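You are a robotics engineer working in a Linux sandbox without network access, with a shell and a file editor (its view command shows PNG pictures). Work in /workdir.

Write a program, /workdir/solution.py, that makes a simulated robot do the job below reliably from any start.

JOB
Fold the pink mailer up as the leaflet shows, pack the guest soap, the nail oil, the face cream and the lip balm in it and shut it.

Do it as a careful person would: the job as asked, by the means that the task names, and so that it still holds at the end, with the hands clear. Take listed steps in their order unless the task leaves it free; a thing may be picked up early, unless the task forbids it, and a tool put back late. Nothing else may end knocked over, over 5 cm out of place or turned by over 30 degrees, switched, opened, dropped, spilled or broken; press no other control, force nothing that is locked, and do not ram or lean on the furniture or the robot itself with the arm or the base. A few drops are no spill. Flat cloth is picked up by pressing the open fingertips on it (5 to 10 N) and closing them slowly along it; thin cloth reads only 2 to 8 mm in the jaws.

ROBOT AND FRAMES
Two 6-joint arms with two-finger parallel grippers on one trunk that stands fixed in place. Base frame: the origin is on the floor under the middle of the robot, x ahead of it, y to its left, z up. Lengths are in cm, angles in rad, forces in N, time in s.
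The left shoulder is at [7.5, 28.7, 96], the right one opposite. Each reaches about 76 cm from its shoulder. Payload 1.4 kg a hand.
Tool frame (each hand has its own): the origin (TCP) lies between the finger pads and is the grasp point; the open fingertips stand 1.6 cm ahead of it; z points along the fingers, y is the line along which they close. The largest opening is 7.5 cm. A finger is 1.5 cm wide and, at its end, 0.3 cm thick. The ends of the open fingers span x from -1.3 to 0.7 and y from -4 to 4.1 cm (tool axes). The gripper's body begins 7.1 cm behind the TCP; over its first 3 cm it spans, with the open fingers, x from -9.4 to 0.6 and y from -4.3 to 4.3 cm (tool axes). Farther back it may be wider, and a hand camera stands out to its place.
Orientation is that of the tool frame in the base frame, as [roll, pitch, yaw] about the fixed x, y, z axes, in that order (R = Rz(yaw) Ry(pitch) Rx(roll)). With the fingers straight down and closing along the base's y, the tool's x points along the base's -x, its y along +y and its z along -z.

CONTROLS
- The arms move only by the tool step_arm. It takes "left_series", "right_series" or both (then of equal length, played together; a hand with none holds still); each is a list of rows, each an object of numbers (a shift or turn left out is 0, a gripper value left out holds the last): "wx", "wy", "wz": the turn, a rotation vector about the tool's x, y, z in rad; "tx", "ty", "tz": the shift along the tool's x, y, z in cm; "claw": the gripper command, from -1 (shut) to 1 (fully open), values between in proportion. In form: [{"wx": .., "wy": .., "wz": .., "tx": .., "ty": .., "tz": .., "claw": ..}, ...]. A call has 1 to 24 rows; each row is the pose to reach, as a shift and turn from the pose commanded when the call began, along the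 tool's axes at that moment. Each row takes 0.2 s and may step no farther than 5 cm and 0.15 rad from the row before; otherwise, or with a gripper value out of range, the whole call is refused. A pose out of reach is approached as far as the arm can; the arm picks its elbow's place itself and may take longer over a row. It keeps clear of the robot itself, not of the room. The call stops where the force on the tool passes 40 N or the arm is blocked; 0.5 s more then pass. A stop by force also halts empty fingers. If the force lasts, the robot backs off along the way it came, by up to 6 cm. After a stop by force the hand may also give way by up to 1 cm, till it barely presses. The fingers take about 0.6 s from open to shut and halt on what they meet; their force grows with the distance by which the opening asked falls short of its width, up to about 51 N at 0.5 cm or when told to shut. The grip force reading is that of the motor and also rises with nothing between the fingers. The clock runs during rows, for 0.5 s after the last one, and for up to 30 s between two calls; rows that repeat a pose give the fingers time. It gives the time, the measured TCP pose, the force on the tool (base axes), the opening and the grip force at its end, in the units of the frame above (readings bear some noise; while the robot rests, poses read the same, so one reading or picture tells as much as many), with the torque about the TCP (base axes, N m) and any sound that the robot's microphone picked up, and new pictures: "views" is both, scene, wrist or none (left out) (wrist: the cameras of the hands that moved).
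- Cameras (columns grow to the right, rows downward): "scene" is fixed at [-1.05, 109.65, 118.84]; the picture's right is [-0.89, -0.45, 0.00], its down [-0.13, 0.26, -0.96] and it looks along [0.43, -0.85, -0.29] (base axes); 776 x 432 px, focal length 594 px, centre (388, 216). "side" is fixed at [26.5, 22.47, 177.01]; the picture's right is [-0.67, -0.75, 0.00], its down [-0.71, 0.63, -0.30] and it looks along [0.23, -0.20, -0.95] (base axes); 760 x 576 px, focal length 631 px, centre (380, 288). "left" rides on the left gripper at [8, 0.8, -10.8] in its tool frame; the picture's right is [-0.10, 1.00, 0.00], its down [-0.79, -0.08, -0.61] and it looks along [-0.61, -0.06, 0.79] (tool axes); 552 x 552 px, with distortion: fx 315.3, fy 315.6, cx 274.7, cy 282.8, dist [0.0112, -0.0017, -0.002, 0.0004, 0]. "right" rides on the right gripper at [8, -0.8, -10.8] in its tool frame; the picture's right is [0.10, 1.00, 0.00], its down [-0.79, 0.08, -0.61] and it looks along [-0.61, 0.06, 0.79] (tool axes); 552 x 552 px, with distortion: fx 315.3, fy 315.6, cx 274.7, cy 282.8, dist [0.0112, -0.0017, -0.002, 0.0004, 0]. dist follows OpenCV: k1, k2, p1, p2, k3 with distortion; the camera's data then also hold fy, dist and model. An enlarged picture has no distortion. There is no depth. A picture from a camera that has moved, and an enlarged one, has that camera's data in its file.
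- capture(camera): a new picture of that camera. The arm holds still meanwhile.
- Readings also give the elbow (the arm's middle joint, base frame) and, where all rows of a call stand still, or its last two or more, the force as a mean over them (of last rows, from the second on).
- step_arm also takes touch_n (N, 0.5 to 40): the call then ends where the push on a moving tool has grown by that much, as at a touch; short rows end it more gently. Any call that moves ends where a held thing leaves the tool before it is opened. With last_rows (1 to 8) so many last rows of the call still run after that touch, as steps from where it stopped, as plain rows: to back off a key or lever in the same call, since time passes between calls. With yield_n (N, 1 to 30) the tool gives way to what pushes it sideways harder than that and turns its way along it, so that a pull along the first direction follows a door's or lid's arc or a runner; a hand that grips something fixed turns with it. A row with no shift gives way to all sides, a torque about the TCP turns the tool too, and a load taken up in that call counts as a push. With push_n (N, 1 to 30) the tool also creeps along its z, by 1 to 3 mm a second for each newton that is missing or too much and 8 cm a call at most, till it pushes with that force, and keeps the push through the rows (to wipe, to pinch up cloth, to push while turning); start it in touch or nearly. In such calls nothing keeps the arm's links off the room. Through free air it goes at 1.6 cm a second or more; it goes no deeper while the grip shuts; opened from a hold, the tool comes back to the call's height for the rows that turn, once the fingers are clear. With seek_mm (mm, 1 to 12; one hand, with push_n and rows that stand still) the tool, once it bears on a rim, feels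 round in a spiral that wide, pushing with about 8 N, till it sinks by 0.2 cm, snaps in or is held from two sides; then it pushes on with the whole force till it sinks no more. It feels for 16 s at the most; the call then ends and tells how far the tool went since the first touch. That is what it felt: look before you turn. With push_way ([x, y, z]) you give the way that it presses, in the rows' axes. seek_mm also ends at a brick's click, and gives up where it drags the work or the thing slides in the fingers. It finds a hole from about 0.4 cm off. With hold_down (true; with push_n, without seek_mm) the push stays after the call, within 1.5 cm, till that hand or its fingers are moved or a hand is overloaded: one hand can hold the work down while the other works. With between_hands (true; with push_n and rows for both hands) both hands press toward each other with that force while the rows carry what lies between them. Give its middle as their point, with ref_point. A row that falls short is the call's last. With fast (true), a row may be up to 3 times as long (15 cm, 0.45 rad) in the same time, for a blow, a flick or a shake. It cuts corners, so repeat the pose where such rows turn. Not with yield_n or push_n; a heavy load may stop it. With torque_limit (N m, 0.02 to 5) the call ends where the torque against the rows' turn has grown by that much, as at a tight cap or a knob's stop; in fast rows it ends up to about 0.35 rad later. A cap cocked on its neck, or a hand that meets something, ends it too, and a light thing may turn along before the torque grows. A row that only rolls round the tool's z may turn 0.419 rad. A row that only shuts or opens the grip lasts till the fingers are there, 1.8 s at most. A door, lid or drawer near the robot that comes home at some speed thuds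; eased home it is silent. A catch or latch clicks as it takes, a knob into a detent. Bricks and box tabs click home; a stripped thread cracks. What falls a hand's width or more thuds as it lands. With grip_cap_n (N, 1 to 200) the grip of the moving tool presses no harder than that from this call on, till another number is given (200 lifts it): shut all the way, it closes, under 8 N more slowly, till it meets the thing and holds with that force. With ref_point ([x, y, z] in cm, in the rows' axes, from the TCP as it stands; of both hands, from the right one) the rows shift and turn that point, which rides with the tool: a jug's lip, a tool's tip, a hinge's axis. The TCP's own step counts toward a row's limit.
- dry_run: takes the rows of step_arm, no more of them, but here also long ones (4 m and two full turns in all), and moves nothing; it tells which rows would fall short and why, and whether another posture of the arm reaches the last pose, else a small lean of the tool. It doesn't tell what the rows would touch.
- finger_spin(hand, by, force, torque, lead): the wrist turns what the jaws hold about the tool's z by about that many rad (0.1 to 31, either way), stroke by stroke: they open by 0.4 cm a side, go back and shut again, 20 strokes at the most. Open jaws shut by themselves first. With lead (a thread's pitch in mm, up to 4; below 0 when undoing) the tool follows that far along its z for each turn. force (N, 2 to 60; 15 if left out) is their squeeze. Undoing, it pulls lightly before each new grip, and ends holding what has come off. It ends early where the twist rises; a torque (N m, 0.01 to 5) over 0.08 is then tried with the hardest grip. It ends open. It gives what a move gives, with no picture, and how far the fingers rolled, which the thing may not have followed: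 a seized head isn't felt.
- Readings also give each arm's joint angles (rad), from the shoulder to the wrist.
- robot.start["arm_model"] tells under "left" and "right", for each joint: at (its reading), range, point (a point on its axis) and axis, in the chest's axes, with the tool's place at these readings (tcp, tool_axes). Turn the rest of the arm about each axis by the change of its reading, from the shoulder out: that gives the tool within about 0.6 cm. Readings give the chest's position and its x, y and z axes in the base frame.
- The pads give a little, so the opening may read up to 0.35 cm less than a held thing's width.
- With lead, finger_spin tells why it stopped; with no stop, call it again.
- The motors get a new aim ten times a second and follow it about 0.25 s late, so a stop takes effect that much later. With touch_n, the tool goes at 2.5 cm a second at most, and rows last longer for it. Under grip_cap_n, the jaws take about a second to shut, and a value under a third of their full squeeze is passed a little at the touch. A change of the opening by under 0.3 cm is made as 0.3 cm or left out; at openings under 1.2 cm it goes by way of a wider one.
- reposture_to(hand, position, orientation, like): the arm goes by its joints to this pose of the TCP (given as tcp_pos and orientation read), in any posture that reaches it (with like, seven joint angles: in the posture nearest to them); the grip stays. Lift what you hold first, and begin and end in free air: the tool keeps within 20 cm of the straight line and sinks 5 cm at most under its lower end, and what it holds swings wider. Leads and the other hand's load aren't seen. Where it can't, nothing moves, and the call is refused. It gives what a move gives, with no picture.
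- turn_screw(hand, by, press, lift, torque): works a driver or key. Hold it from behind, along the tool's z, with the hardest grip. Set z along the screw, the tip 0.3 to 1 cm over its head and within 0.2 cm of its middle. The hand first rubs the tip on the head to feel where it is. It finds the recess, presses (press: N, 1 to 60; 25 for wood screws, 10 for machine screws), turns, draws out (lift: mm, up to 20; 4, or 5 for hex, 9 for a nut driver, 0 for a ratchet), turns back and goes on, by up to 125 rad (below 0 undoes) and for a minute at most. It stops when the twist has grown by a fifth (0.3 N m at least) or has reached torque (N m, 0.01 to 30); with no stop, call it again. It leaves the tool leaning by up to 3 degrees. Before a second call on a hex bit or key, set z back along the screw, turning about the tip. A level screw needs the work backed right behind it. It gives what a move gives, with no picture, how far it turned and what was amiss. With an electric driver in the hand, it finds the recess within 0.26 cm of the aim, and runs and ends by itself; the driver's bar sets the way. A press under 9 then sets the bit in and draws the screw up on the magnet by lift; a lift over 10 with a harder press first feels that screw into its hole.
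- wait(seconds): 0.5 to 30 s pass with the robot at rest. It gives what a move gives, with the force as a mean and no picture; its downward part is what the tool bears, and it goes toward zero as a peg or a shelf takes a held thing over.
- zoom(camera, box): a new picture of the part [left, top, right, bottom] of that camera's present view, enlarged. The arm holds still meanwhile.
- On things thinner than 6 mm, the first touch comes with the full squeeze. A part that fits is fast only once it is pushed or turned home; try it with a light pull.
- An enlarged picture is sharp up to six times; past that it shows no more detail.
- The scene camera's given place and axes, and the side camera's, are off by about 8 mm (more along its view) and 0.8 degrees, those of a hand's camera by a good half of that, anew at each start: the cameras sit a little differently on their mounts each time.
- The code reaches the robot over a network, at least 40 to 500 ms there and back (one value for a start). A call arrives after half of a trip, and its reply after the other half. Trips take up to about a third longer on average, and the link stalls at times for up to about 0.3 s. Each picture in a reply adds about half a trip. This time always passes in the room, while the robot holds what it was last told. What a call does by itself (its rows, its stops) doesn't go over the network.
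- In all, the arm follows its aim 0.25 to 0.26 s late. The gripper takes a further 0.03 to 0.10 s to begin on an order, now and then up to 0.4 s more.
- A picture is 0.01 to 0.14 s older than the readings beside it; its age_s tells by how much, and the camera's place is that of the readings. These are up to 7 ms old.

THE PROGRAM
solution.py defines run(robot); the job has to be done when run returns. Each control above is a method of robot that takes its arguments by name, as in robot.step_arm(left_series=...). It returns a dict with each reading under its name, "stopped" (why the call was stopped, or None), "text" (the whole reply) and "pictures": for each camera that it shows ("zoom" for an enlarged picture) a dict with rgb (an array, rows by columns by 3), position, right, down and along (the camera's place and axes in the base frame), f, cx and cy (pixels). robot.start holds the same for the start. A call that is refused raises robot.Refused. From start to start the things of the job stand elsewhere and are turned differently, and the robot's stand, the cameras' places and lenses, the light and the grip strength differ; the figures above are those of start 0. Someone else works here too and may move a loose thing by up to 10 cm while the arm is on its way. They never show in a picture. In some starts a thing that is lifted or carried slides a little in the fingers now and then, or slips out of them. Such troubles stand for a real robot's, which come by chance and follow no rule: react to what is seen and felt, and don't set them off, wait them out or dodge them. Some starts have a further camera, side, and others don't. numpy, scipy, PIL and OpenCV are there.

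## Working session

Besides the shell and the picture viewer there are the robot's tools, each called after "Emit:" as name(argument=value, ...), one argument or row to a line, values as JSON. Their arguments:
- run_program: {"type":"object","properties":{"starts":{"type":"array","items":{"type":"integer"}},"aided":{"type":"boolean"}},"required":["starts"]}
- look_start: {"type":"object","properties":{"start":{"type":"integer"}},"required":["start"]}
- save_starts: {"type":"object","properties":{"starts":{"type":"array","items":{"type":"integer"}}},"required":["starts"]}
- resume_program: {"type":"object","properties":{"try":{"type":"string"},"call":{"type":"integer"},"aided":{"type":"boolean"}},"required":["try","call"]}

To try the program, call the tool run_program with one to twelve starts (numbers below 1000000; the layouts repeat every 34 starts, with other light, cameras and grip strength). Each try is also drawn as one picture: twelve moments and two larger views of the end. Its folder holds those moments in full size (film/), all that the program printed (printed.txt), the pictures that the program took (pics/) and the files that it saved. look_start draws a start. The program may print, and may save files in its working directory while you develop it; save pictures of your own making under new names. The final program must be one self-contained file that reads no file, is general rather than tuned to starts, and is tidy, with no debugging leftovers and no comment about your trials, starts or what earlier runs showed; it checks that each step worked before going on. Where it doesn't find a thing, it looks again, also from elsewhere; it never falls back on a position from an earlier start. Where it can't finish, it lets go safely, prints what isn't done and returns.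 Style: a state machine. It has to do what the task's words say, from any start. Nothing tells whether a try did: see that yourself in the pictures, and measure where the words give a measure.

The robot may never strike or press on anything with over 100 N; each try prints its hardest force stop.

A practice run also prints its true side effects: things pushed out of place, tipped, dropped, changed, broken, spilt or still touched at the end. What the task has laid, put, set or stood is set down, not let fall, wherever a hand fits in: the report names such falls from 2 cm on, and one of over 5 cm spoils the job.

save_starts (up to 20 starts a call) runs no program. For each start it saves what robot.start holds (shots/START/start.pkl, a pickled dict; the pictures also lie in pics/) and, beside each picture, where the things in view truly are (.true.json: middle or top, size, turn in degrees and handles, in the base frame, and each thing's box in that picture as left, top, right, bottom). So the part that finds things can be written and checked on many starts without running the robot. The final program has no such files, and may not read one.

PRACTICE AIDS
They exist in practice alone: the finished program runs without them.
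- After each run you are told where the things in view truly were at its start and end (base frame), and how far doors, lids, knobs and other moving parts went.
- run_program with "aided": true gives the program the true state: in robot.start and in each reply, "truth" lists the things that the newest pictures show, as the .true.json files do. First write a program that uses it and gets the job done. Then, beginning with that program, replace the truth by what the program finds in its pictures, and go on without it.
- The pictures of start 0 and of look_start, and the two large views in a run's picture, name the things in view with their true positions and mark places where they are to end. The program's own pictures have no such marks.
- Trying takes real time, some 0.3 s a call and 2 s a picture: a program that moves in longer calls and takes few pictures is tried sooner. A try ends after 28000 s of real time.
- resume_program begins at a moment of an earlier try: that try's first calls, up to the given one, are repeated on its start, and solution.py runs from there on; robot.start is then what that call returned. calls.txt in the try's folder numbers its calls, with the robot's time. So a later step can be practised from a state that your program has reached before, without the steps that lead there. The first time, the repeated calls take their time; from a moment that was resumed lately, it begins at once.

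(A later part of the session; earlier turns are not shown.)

```bash
cd /workdir && cat src/i_pack.py src/j_job.py
```

```text
# ---------------------------------------------------------------- packing

GENTLY, FIRMLY = 8.0, 200.0  # N in a grip
RELEASE = 1.0  # how far the fingers open to let go


@dataclasses.dataclass
class Grips:
    """Ways to take a good: the tool's poses in its frame, the widths in the jaws, and their merits for each hand."""
    poses: np.ndarray
    widths: np.ndarray
    merits: dict


def goods_gaps(goods, balls, radii):
    return np.min([(good.distance(balls) - radii).min(-1) for good in goods] + [np.full(balls.shape[:-2], 9.0)], 0)


def putting_in(mailer, random, good, grips, packed):
    """The cartons are set down across the middle of the box, the jars at its ends. Each way has a spot and a grip."""
    chosen = random.choice(np.flatnonzero(np.isfinite(np.max(list(grips.merits.values()), 0))), 40000)
    either, turned = random.choice([-1, 1], (2, len(chosen)))
    if good.round:
        u, v = random.uniform(-0.7, 1.3, len(chosen)), either * random.uniform(5.0, 5.5, len(chosen))
        yaws = random.normal(90 * turned, 12) * DEG - np.arctan2(grips.poses[chosen, 0, 1], -grips.poses[chosen, 1, 1])
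    else:
        u, v = either * random.uniform(1.2, 2.6, len(chosen)) + 0.2, random.uniform(-0.15, 0.15, len(chosen))
        yaws = random.normal(90 * turned, 3) * DEG
    spots = shift(u, v, CARD) @ turn(EZ, yaws)
    rims = apply(spots, good.rim() * [1, 1, 0])
    fits = (rims[..., 0].min(1) > -3.8) & (goods_gaps(packed, rims, 0) > 0.6)
    stroke = Stroke(mailer, random, fits.sum(), held=False, behind=0.0, pace=0.6)
    stroke.spots, stroke.grips = spots[fits], chosen[fits]
    stroke.suits = {hand: merits[stroke.grips] for hand, merits in grips.merits.items()}
    tilt, widths = stroke.between(0, 14 * DEG), grips.widths[stroke.grips]
    tilted = shift(u[fits], v[fits], CARD + 1.7 * tilt) @ turn(EY, -tilt) @ turn(EZ, yaws[fits])
    poses = tilted @ grips.poses[stroke.grips]
    stroke.costs += tilt / 2
    for height, spread in ((7.3, 0), (3.5, 0), (0, 0), (0, RELEASE), (3.5, RELEASE), (7.3, RELEASE)):
        stroke.add(pose=shift(-0.2 * max(height - 3.5, 0), 0, height) @ poses, opening=widths + spread)
    stroke.gaps = np.minimum(stroke.gaps, 3 * goods_gaps(packed, hand_balls(poses, widths + RELEASE), HAND_BALLS[:, 3]))
    return stroke


class Packer:
    """Finds the goods and puts them in the box."""

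    def __init__(self, bench):
        self.bench, self.rig, self.goods = bench, bench.rig, list_goods()

    def outside(self, but=None):
        """The goods that are known to lie outside the box."""
        return [good for good in self.goods if good is not but and good.pose is not None and not good.packed]

    def in_box(self, places):
        return panel_at(apply(inv(self.bench.mailer.pose), places)) == NAMES.index('base')

    def foot(self, places):
        """The height of what a good would stand on at these places."""
        return np.where(self.in_box(places), CARD, np.where(self.rig.room.free[grid_cells(places)], 0.0, BOARD))

    def haunts(self, good):
        """Where to look for a good: where it was, on the board, in the box, and then ever farther around."""
        room, box = self.rig.room, apply(self.bench.mailer.pose, spot(0, [0, -4.5, 4.5], 0))
        first = room.board if good.pose is None else good.pose[:3, 3]
        others = GRID[24:70:15, 20:115:15][room.depth[24:70:15, 20:115:15] > 0]
        return [first, (first + box[0]) / 2, *box, room.board,
                *others[np.argsort(np.linalg.norm(others - first, axis=1))]]

    def sight(self, good, view, near, radius):
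        """Where a view shows a good, and how well; off the table or on tall things, it is something else."""
        pose, match = good.find(view, near, radius, self.foot, self.rig.random)
        return pose, match * (0 <= self.rig.room.heights[grid_cells(pose[:3, 3])] < 8)

    def locate(self, good):
        """Looks until two views agree on where a good lies; other goods that show are noted too."""
        rig, bench = self.rig, self.bench
        for (enough, border), target in itertools.product(((0.82, 10), (0.76, -8), (0.68, 25)), self.haunts(good)):
            hand = 'right' if target[1] < border else 'left'
            bench.park(OTHER[hand])
            with contextlib.suppress(Trouble):
                rig.face(hand, target, 29, bench.shapes(hand))
                view = rig.view(hand)
                found = {other: self.sight(other, view, target, 19) for other in self.goods if not other.packed}
                for other, (pose, match) in found.items():
                    if match > 0.82 and not self.in_box(pose[None, :3, 3])[0]:
                        other.pose = pose
                pose, match = found[good]
                if match > enough - 0.15:
                    rig.face(hand, pose[:3, 3], 21, bench.shapes(hand))
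                    pose, match = self.sight(good, rig.view(hand), pose[:3, 3], 2)
                    if match > enough:
                        good.packed = self.in_box(pose[None, :3, 3])[0]
                        good.pose = inv(bench.mailer.pose) @ pose if good.packed else pose
                        return rig.room.set_heights(rig.room.heights, self.outside())
        raise Trouble(f'the {good.name} is not to be seen')

    def grips(self, good, count=1200):
        """Grips with the pads on a good's sides, rated for where it lies."""
        random = self.rig.random
        quarter, pitch = random.integers(0, 4, count), random.uniform(-56, 35, count)
        heading = 90 * quarter + good.round * random.uniform(0, 90, count)
        poses = turn(EZ, heading * DEG) @ hand_pose(spot(-0.15 - pitch / 70, 0, 0.45), 0, 0, pitch)
        merits = {}
        for hand, arm in self.rig.arms.items():
            q = arm.model.joints(shift(z=[0, 5.5]) @ (good.pose @ poses)[:, None])
            balls = np.nan_to_num(arm_balls(arm.model, q, WIDE))
            room = np.minimum(np.where(BEHIND_TIP < 9, balls[..., 2] - BALL_RADII - TABLE + 1,
                                       self.rig.room.gaps(balls) + 1).min(-1), self.rig.room.body_gap(balls))
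            things = goods_gaps([self.bench.mailer, *self.outside(good)], balls, BALL_RADII)
            merits[hand] = worth([(ease(q, 0.6).min(1) - 0.04) / 0.2, room.min(1) / 1.5, (things.min(1) - 0.3) / 1.5])
        return Grips(poses, np.array(good.size)[1 - quarter % 2], merits)

    def take(self, good, hand, grip, width):
        """Takes a good and lifts it, after a last look from just above."""
        rig, arm = self.rig, self.rig.arms[hand]
        self.bench.park(OTHER[hand])
        rig.travel(hand, arm.model.joints(shift(z=5.5) @ good.pose @ grip), WIDE, self.bench.shapes(hand))
        pose, match = self.sight(good, rig.view(hand), good.pose[:3, 3], 2)
        change = as_six(inv(good.pose) @ pose)
        change[5] = 0 if good.round else wrap(2 * change[5]) / 2
        if match < 0.55 or np.linalg.norm(change * [1, 1, 0, 0, 0, 5]) > 1.5:
            raise Trouble(f'the {good.name} has been moved')
        good.pose = good.pose @ nudge(change)
        self.bench.follow(hand, shift(z=[5, 4, 3, 2.2, 1.4, 0.7, 0.2, 0, 0]) @ good.pose @ grip, WIDE)
        rig.grip(hand, 0.0, GENTLY)
        arm.load = apply(inv(grip), np.r_[good.rim(), good.rim() * [1, 1, 0]])
        self.check_hold(good, hand, width)
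        self.bench.follow(hand, shift(z=[0.4, 1, 2, 3, 4, 5, 5.5]) @ good.pose @ grip, 0.0)
        self.check_hold(good, hand, width)

    def check_hold(self, good, hand, width):
        if abs(self.rig.arms[hand].jaws - width + 0.1) > 0.5:
            raise Trouble(f'the {good.name} is not in the {hand} hand')

    def set_down(self, hand, down, up):
        """Lowers what a hand holds, lets go of it and rises; tells whether it was still in the hand."""
        arm = self.rig.arms[hand]
        self.bench.follow(hand, np.r_[down, shift(z=[-0.2, -0.2]) @ down[-1]], 0.0)
        width, arm.load = arm.jaws, None
        self.rig.grip(hand, min(width + RELEASE, WIDE), GENTLY)
        self.bench.follow(hand, up, arm.opening)
        self.rig.grip(hand, min(arm.opening + 0.4, WIDE), FIRMLY)
        return width > 1

    def put_at(self, good, hand, grip, pose):
        """Sets a good down on the table or the board."""
        heights = np.r_[5.5:0:-0.7, 0]
        self.rig.travel(hand, self.rig.arms[hand].model.joints(shift(z=5.5) @ pose @ grip), 0.0,
                        self.bench.shapes(hand))
        self.set_down(hand, shift(z=heights) @ pose @ grip, shift(z=heights[::-1]) @ pose @ grip)
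        good.pose = pose

    @contextlib.contextmanager
    def holding(self, good, hand, grip, width):
        """Takes a good; on any trouble, it is put back if the hand still has it."""
        arm = self.rig.arms[hand]
        try:
            self.take(good, hand, grip, width)
            yield
        except Trouble:
            if arm.load is not None and arm.jaws > 1 and tip_of(arm.pose)[2] > TABLE + 3:
                self.put_at(good, hand, grip, good.pose)
            elif arm.load is not None:
                self.set_down(hand, shift(z=[0.2]) @ arm.pose, shift(z=np.arange(1.0, 7)) @ arm.pose)
            raise

    def relay(self, good, grips):
        """Sets a good down on the bare table where both hands can take it in many ways."""
        room, random = self.rig.room, self.rig.random
        hand = max(SIDE, key=lambda hand: grips.merits[hand].max())
        best = grips.merits[hand].argmax()
        places = random.uniform([28, -30, -np.pi], [52, 5, np.pi], (3000, 3))
        poses = on_table(places)
        q = self.rig.arms[hand].model.joints(shift(z=[0, 5.5]) @ (poses @ grips.poses[best])[:, None])
        balls = np.nan_to_num(arm_balls(self.rig.arms[hand].model, q, WIDE))
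        things = [self.bench.mailer, *self.outside(good)]
        gaps = np.min([room.gaps(balls).min(-1) + 1, room.body_gap(balls), goods_gaps(things, balls, BALL_RADII)],
                      0).min(1)
        bare = (room.near[(5, *grid_cells(places))] <= 0) * (room.depth[grid_cells(places)] - 5)
        scores = worth([ease(q).min(1) / 0.3, gaps / 1.5, bare,
                        goods_gaps(things, poses[:, None, :3, 3], 4) / 6]) + grips.merits[hand][best]
        if not np.isfinite(scores.max()):
            raise Trouble(f'the {good.name} is out of reach')
        with self.holding(good, hand, grips.poses[best], grips.widths[best]):
            self.put_at(good, hand, grips.poses[best],
                        poses[np.argmax(scores - np.linalg.norm(places[:, :2] - [44, -12], axis=1) / 40)])

    def make_room(self, good):
        """Moves the mailer away from a good that no hand can get at."""
        mailer = self.bench.mailer
        places = mailer.place + self.rig.random.normal(0, [8, 12, 0.2], (400, 3))
        now, *then = cdist(np.r_[[mailer.place], places][:, :2], good.pose[None, :2, 3])[:, 0]
        places = places[(then > now + 8) & (self.rig.room.conflicts(mailer, places, 3, 1.0) == 0)]
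        if now > 28 or not self.bench.move(sorted(places, key=lambda place: np.linalg.norm(place - mailer.place))):
            raise Trouble(f'the {good.name} is out of reach')

    def pack(self, good):
        """Puts a good in the box, or first brings the two to where that can be done."""
        bench = self.bench
        self.locate(good)
        if good.packed:
            return
        grips = self.grips(good)
        if not np.isfinite(list(grips.merits.values())).any():
            return self.make_room(good)
        stroke = putting_in(bench.mailer, self.rig.random, good, grips, [other for other in self.goods if other.packed])
        before, plan = bench.mailer, bench.prepare(stroke, -1.3)
        if plan is not None:
            grip = stroke.grips[plan.way]
            down, up = (bench.placed([stroke.leg(plan.way, k) for k in keys])[0] for keys in ((1, 2), (4, 5)))
            with self.holding(good, plan.hand, grips.poses[grip], grips.widths[grip]):
                bench.approach(plan.hand, bench.mailer.pose @ stroke.keys[0].pose[None, plan.way], 0.0)
                bench.confirm(plan.hand)
                self.check_hold(good, plan.hand, grips.widths[grip])
                good.packed = self.set_down(plan.hand, down, up)
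            good.pose = stroke.spots[plan.way] if good.packed else bench.mailer.pose @ stroke.spots[plan.way]
            self.rig.room.set_heights(self.rig.room.heights, self.outside(good))
        elif bench.mailer is before:
            self.relay(good, grips)


# ---------------------------------------------------------------- the job

PATIENCE = 25  # how often a state may be entered
SURVEYED = np.array([(45, 15, TABLE), (55, -15, TABLE), (66, 18, TABLE), (48, 52, TABLE), (30, 22, TABLE)])


class Survey:
    """Finds the flat blank, calibrates both arms on it and maps the table."""

    def __init__(self, rig):
        self.rig = rig
        self.calibration = Calibration({hand: arm.model for hand, arm in rig.arms.items()})
        self.views = [rig.view('right')]

    def take_view(self, hand):
        self.views.append(self.rig.view(hand))
        return self.calibration.add(self.views[-1])

    def circle_blank(self, hand, wanted):
        """Views the blank from postures that differ as much as they can."""
        arm = self.rig.arms[hand]
        middle = apply(on_table(self.calibration.places[-1]), 5 * EX[None])[0]
        postures, used = self.rig.viewpoints(hand, middle, 27, wanted=200), [arm.aim]
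        while self.calibration.count(hand) < wanted:
            if len(used) > 3 * wanted:
                raise Trouble(f'the {hand} camera does not show the blank well')
            used.append(postures[cdist(postures, used, w=[1, 1, 1, 1, 1, 0.36]).min(1).argmax()])
            self.rig.travel(hand, used[-1], WIDE, margin=3)
            self.take_view(hand)

    def carry_out(self):
        """Returns the mailer."""
        rig = self.rig
        rig.travel('right', PARKED['right'])
        self.take_view('left')
        for target in SURVEYED:
            with contextlib.suppress(Trouble):
                rig.face('left', target, 48)
                self.take_view('left')
        if not self.calibration.views:
            raise Trouble('the flat mailer is not to be seen')
        self.circle_blank('left', self.calibration.count('left') + 7)
        rig.travel('left', PARKED['left'])
        self.circle_blank('right', 8)
        rig.face('right', np.array([45, -22, TABLE]), 48)
        self.take_view('right')
        for view in self.views:
            view.pose = rig.arms[view.hand].model.camera(view.q, view.way)
        mailer = Mailer(self.calibration.places[-1])
        rig.room.survey(self.views, mailer)
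        return mailer


class Job:
    """The state machine. A state returns the next one if its work is seen to be done, and else does a piece of it."""

    def __init__(self, robot):
        self.rig = Rig(robot)
        self.bench = self.packer = None
        self.folds, self.mends, self.pinches = (collections.Counter() for _ in range(3))
        self.latched, self.last_stroke = set(), {}

    @property
    def mailer(self):
        return self.bench.mailer

    def folded(self, name, angle, design, *details):
        """Tells whether a crease rests at an angle, and else folds it once more; each fold makes a little less do."""
        if self.mailer[name] >= angle - 3 * min(self.folds[name], 4):
            return True
        self.bench.perform(design, *details)
        self.folds[name] += 1
        return False

    def on_base(self):
        """Tells whether the mailer lies on its base, and else puts it there."""
        return self.mailer.lying == 'base' or self.bench.perform(setting_down)

    def mend(self, loose):
        """Tells whether a panel is in the way of rolling these sides, and puts it right, twice at the most."""
        for side in loose:
            outer, wing = f'{side} outer', f'{side} wing'
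            for name, amiss, stroke in ((outer, self.mailer[outer] < 16, (tilting, side, 60)),
                                        (wing, self.mailer[wing] > (16 if side == loose[-1] else 9),
                                         (flattening_wing, side))):
                if amiss and self.mends[name] < 2:
                    self.mends[name] += 1
                    self.bench.perform(*stroke)
                    return True
        return False

    def work_side(self, design, side):
        stroke, self.last_stroke[side] = (design, self.mailer.rolled(side)), None
        self.bench.perform(design, side)
        self.last_stroke[side] = stroke

    def pressed(self, side):
        return self.last_stroke.get(side) == (pressing_ridge, self.mailer.rolled(side))

    def seated(self, side):
        """Tells whether a rolled side is home, and else presses it, or pinches it if its tabs have not clicked."""
        if not self.pressed(side):
            return self.work_side(pressing_ridge, side)
        if side in self.latched or self.pinches[side] == 2:
            return True
        self.pinches[side] += 1
        return self.work_side(rolling_side, side)

    def survey(self):
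        self.bench = Bench(self.rig, Survey(self.rig).carry_out())
        self.packer = Packer(self.bench)
        return self.break_creases

    def break_creases(self):
        if all(self.mailer[wall] > BROKEN for wall in WALLS):
            return self.raise_front
        if BROKEN < self.mailer['front'] < 55:
            return self.bench.perform(raising_front, 130, 5)
        return self.bench.perform(turning_page)

    def raise_front(self):
        return self.on_base() and self.folded('front', 78, raising_front, 143, 20) and self.raise_back

    def raise_back(self):
        return self.on_base() and self.folded('back', 74, raising_back, 143, 20) and self.fold_ears

    def fold_ears(self):
        return all(self.folded(name, 79, folding_ear, name, 143, 10)
                   for name in NAMES if 'ear' in name) and self.bend_sides

    def bend_sides(self):
        return all(self.folded(f'{side} outer', 20, tilting, side, 60) for side in SIDE) and self.roll_sides

    def roll_sides(self):
        """Both sides are rolled in one go; one that springs open is pressed and then rolled again."""
        mailer = self.mailer
        rolled = set(filter(mailer.rolled, SIDE))
        loose = sorted(set(SIDE) - rolled, key=lambda side: (mailer.curled(side), mailer[f'{side} wing'], side))
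        self.latched = rolled if self.rig.clicks >= 2 * len(rolled) else self.latched & rolled
        for side in loose:
            self.pinches[side] = 0
        if not all(map(self.seated, sorted(rolled, key=lambda side: (side in self.latched, side)))) or self.mend(loose):
            return None
        if len(loose) == 2:
            self.last_stroke.clear()
            return self.bench.perform(rolling_sides, loose[1])
        if loose:
            sprung = mailer.curled(loose[0]) and not self.pressed(loose[0])
            return self.work_side(pressing_ridge if sprung else rolling_side, loose[0])
        self.bench.fixed = LATCHED
        self.bench.mailer = self.bench.seen = mailer.changed(LATCHED)
        return self.pack_goods

    def pack_goods(self):
        left = [good for good in self.packer.goods if not good.packed]
        return self.packer.pack(left[0]) if left else self.fold_tuck

    def fold_tuck(self):
        return self.folded('tuck', 46, folding_tuck, 100, 8) and self.fold_wings

    def fold_wings(self):
        return all(self.folded(f'{side} wing', 89, folding_wing, side, 155, 8) for side in SIDE) and self.shut_lid

    def shut_lid(self):
        if self.mailer['lid'] < 72:
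            self.folds['lid'] = 0
            return self.bench.perform(shutting)
        return self.folded('lid', 85 if self.folds['lid'] else np.inf, pressing_lid) and self.clear_hands

    def clear_hands(self):
        for hand in SIDE:
            self.bench.park(hand)
        return self.finished

    def finished(self):
        print('The mailer is folded, packed and shut.')

    def give_up(self, state, trouble):
        if self.bench is not None:
            with contextlib.suppress(Trouble):
                self.bench.back_off()
                self.clear_hands()
        undone = ['the mailer is not folded up'] * (self.bench is None or not self.bench.fixed)
        undone += [f'the {good.name} is not packed'
                   for good in (self.packer.goods if self.packer else list_goods()) if not good.packed]
        undone += ['the hands are not parked' if state == self.clear_hands else 'the mailer is not shut']
        print(f'Stopped at {state.__name__} ({trouble}): {"; ".join(undone)}.')

    def run(self):
        state, visits, trouble = self.survey, 0, None
        while state != self.finished:
            if visits == PATIENCE:
                return self.give_up(state, trouble or 'it does not come right')
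            try:
                if trouble and self.bench is not None:
                    self.bench.back_off()
                    self.bench.look()
                following, trouble = state(), None
            except (Trouble, self.rig.robot.Refused, ValueError, IndexError) as error:
                following, trouble = None, error
            state, visits = (following, 0) if following else (state, visits + 1)
        return self.finished()


def run(robot):
    Job(robot).run()
```

```bash
cd /workdir && sed -n 172,190p src/f_strokes.py; echo ...; sed -n 555,602p src/f_strokes.py; cat dev/ed.py
```

```text
        shape = self.mailer.changed({self.crease: angle}, lying=self.lying)
        opening = np.interp(angle - 20 * (self.panel == 'lid'), [15, 50], [WIDE, 2.5])
        frame = shape.frame(self.panel)
        along, normal = frame[:3, :3] @ self.away, frame[:3, 2]
        rise = np.arctan2(along[2], along @ self.away)
        slope = np.maximum((90 - self.lean) * DEG, rise)[:, None]
        tip = (apply(frame, self.edge) - depth * (np.cos(slope) * self.away + np.sin(slope) * EZ)
               - CARD / 2 * normal + gap * self.away)
        lever = ((self.edge - CREASE_AT[NAMES.index(self.crease)]) @ self.away)[:, None] - depth * (slope == rise)
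        push = push * CREASE_MOMENT[self.crease] / lever
        if squeeze is None:
            squeeze = push * np.tan(np.maximum(slope - rise
                                               + np.interp(angle, [60, 90, 125, 150], [-15, 15, 25, 15]) * DEG, 0))
        self.add(shape=shape,
                 pose=hand_pose(tip, heading_of(self.away), self.lean, self.pitch, self.twist, opening / 2),
                 opening=opening, force=push * normal - squeeze * along - down * EZ, **changes)

    def fold(self, angle, depth, dwell):
        """Folds the crease to an angle, and goes back with it till it is at rest."""
...

def shutting(mailer, random):
    """The fingers straddle the tuck's crease and lead the tuck in behind the front wall; the rear one presses it down.

    If the lid leans forward already, the push on the tuck would slide the box, so the other hand backs it.
    """
    stroke = Stroke(mailer, random, 2000, held=mailer['lid'] > 30, touched=('lid', 'tuck'), behind=6, pace=0.6)
    stroke.holding, stroke.inset = lambda: backing(stroke), 2.5
    v, pitch, twist = stroke.between(-2, 2), stroke.between(-35, 35), stroke.either(0, 180)
    start, slant = mailer['lid'], stroke.between(24, 32)
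    stroke.costs += np.abs(pitch) / 80

    def straddle(lid, tuck, spread=0.0, drawn=0.0, **changes):
        shape, lean = mailer.changed({'lid': lid, 'tuck': tuck}), lid - slant
        tip, normal = shape.by_crease('tuck', v, 3.3), shape.frame('lid')[:3, 2]
        opening = spread + (shape.by_crease('lid', v, 0)
                            - tip) @ normal / (spot(np.cos(lean * DEG), 0, np.sin(lean * DEG)) @ normal)
        stroke.add(shape=shape, pose=shift(z=drawn) @ hand_pose(tip, heading_of(-EX), lean, pitch, twist, opening / 2),
                   opening=opening, **changes)

    def press(lid, lean, opening, drawn=0.0, **changes):
        shape = mailer.changed({'lid': lid, 'tuck': 180 - lid})
        pose = hand_pose(shape.by_crease('lid', v, 8.3), heading_of(-EX), lean, pitch, twist, -opening / 2)
        stroke.add(shape=shape, pose=shift(z=drawn) @ pose, opening=opening, **changes)

    straddle(start, mailer['tuck'], 1.5, 3.5)
    straddle(start, mailer['tuck'], 1.5)
    for tuck, spread, force in ((90, 1.2, -3.5 * EZ), (115, 0.8, EX - 4.5 * EZ), (120, 0, -5 * EZ)):
        straddle(start, tuck, spread, force=turn(EY, -start * DEG)[:3, :3] @ force, steered=True)
    for now in steps(start, max(start + 2, 68), 18):
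        straddle(now, 120, -0.3 * now / 68, force=-np.interp(now, [15, 45], [4.5, 2.2]) * EZ, pace=0.7, steered=False)
    press(78, 25, 4.2, force=-2.5 * EZ, pace=0.5)
    press(90, 0, 5.0, force=-4 * EZ, dwell=0.1, held=False)
    press(90, 0, 5.0, force=-12 * EZ, dwell=3)
    press(90, 0, 5.0, force=0.0, pace=1.0)
    press(90, 0, 5.0, 5)
    return stroke


def pressing_lid(mailer, random):
    """Both fingertips press the lid down near its front edge."""
    stroke = Stroke(mailer, random, 600, held=False, touched=('lid', 'tuck'), behind=6, opening=4.0, pace=0.7)
    v, heading, pitch = stroke.between(-2, 2), stroke.either(0, 180) + stroke.between(-40, 40), stroke.between(-40, 30)
    for height, force, dwell in ((5, 0, 0), (0, 2, 0), (0, 12, 8), (0, 0, 0), (5, 0, 0)):
        stroke.add(pose=hand_pose(spot(-2.8, v, 6 + height), heading, 0, pitch), force=-force * EZ, dwell=dwell,
                   home=dwell > 0,
                   shape=mailer.changed({'lid': 91, 'tuck': 89}) if stroke.keys else mailer)
    return stroke
def sub(f,a,b,n=1):
    import glob
    f=f if '/' in f else glob.glob(f'/workdir/src/{f}_*.py')[0]
    s=open(f).read(); assert a in s,(f,a); open(f,'w').write(s.replace(a,b) if n==0 else s.replace(a,b,n))
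def block(f,head,new):
    """replace the def/class that starts with head"""
    import glob,re
    f=f if '/' in f else glob.glob(f'/workdir/src/{f}_*.py')[0]
    L=open(f).read().split('\n'); i=[k for k,l in enumerate(L) if l.lstrip().startswith(head)]; assert len(i)==1,(f,head,i); i=i[0]
    ind=len(L[i])-len(L[i].lstrip()); j=i+1
    while j<len(L) and (not L[j].strip() or len(L[j])-len(L[j].lstrip())>ind): j+=1
    while not L[j-1].strip(): j-=1
    if not new:
        while j<len(L) and not L[j].strip(): j+=1
    open(f,'w').write('\n'.join(L[:i]+(new.strip('\n').split('\n') if new else [])+L[j:]))
```

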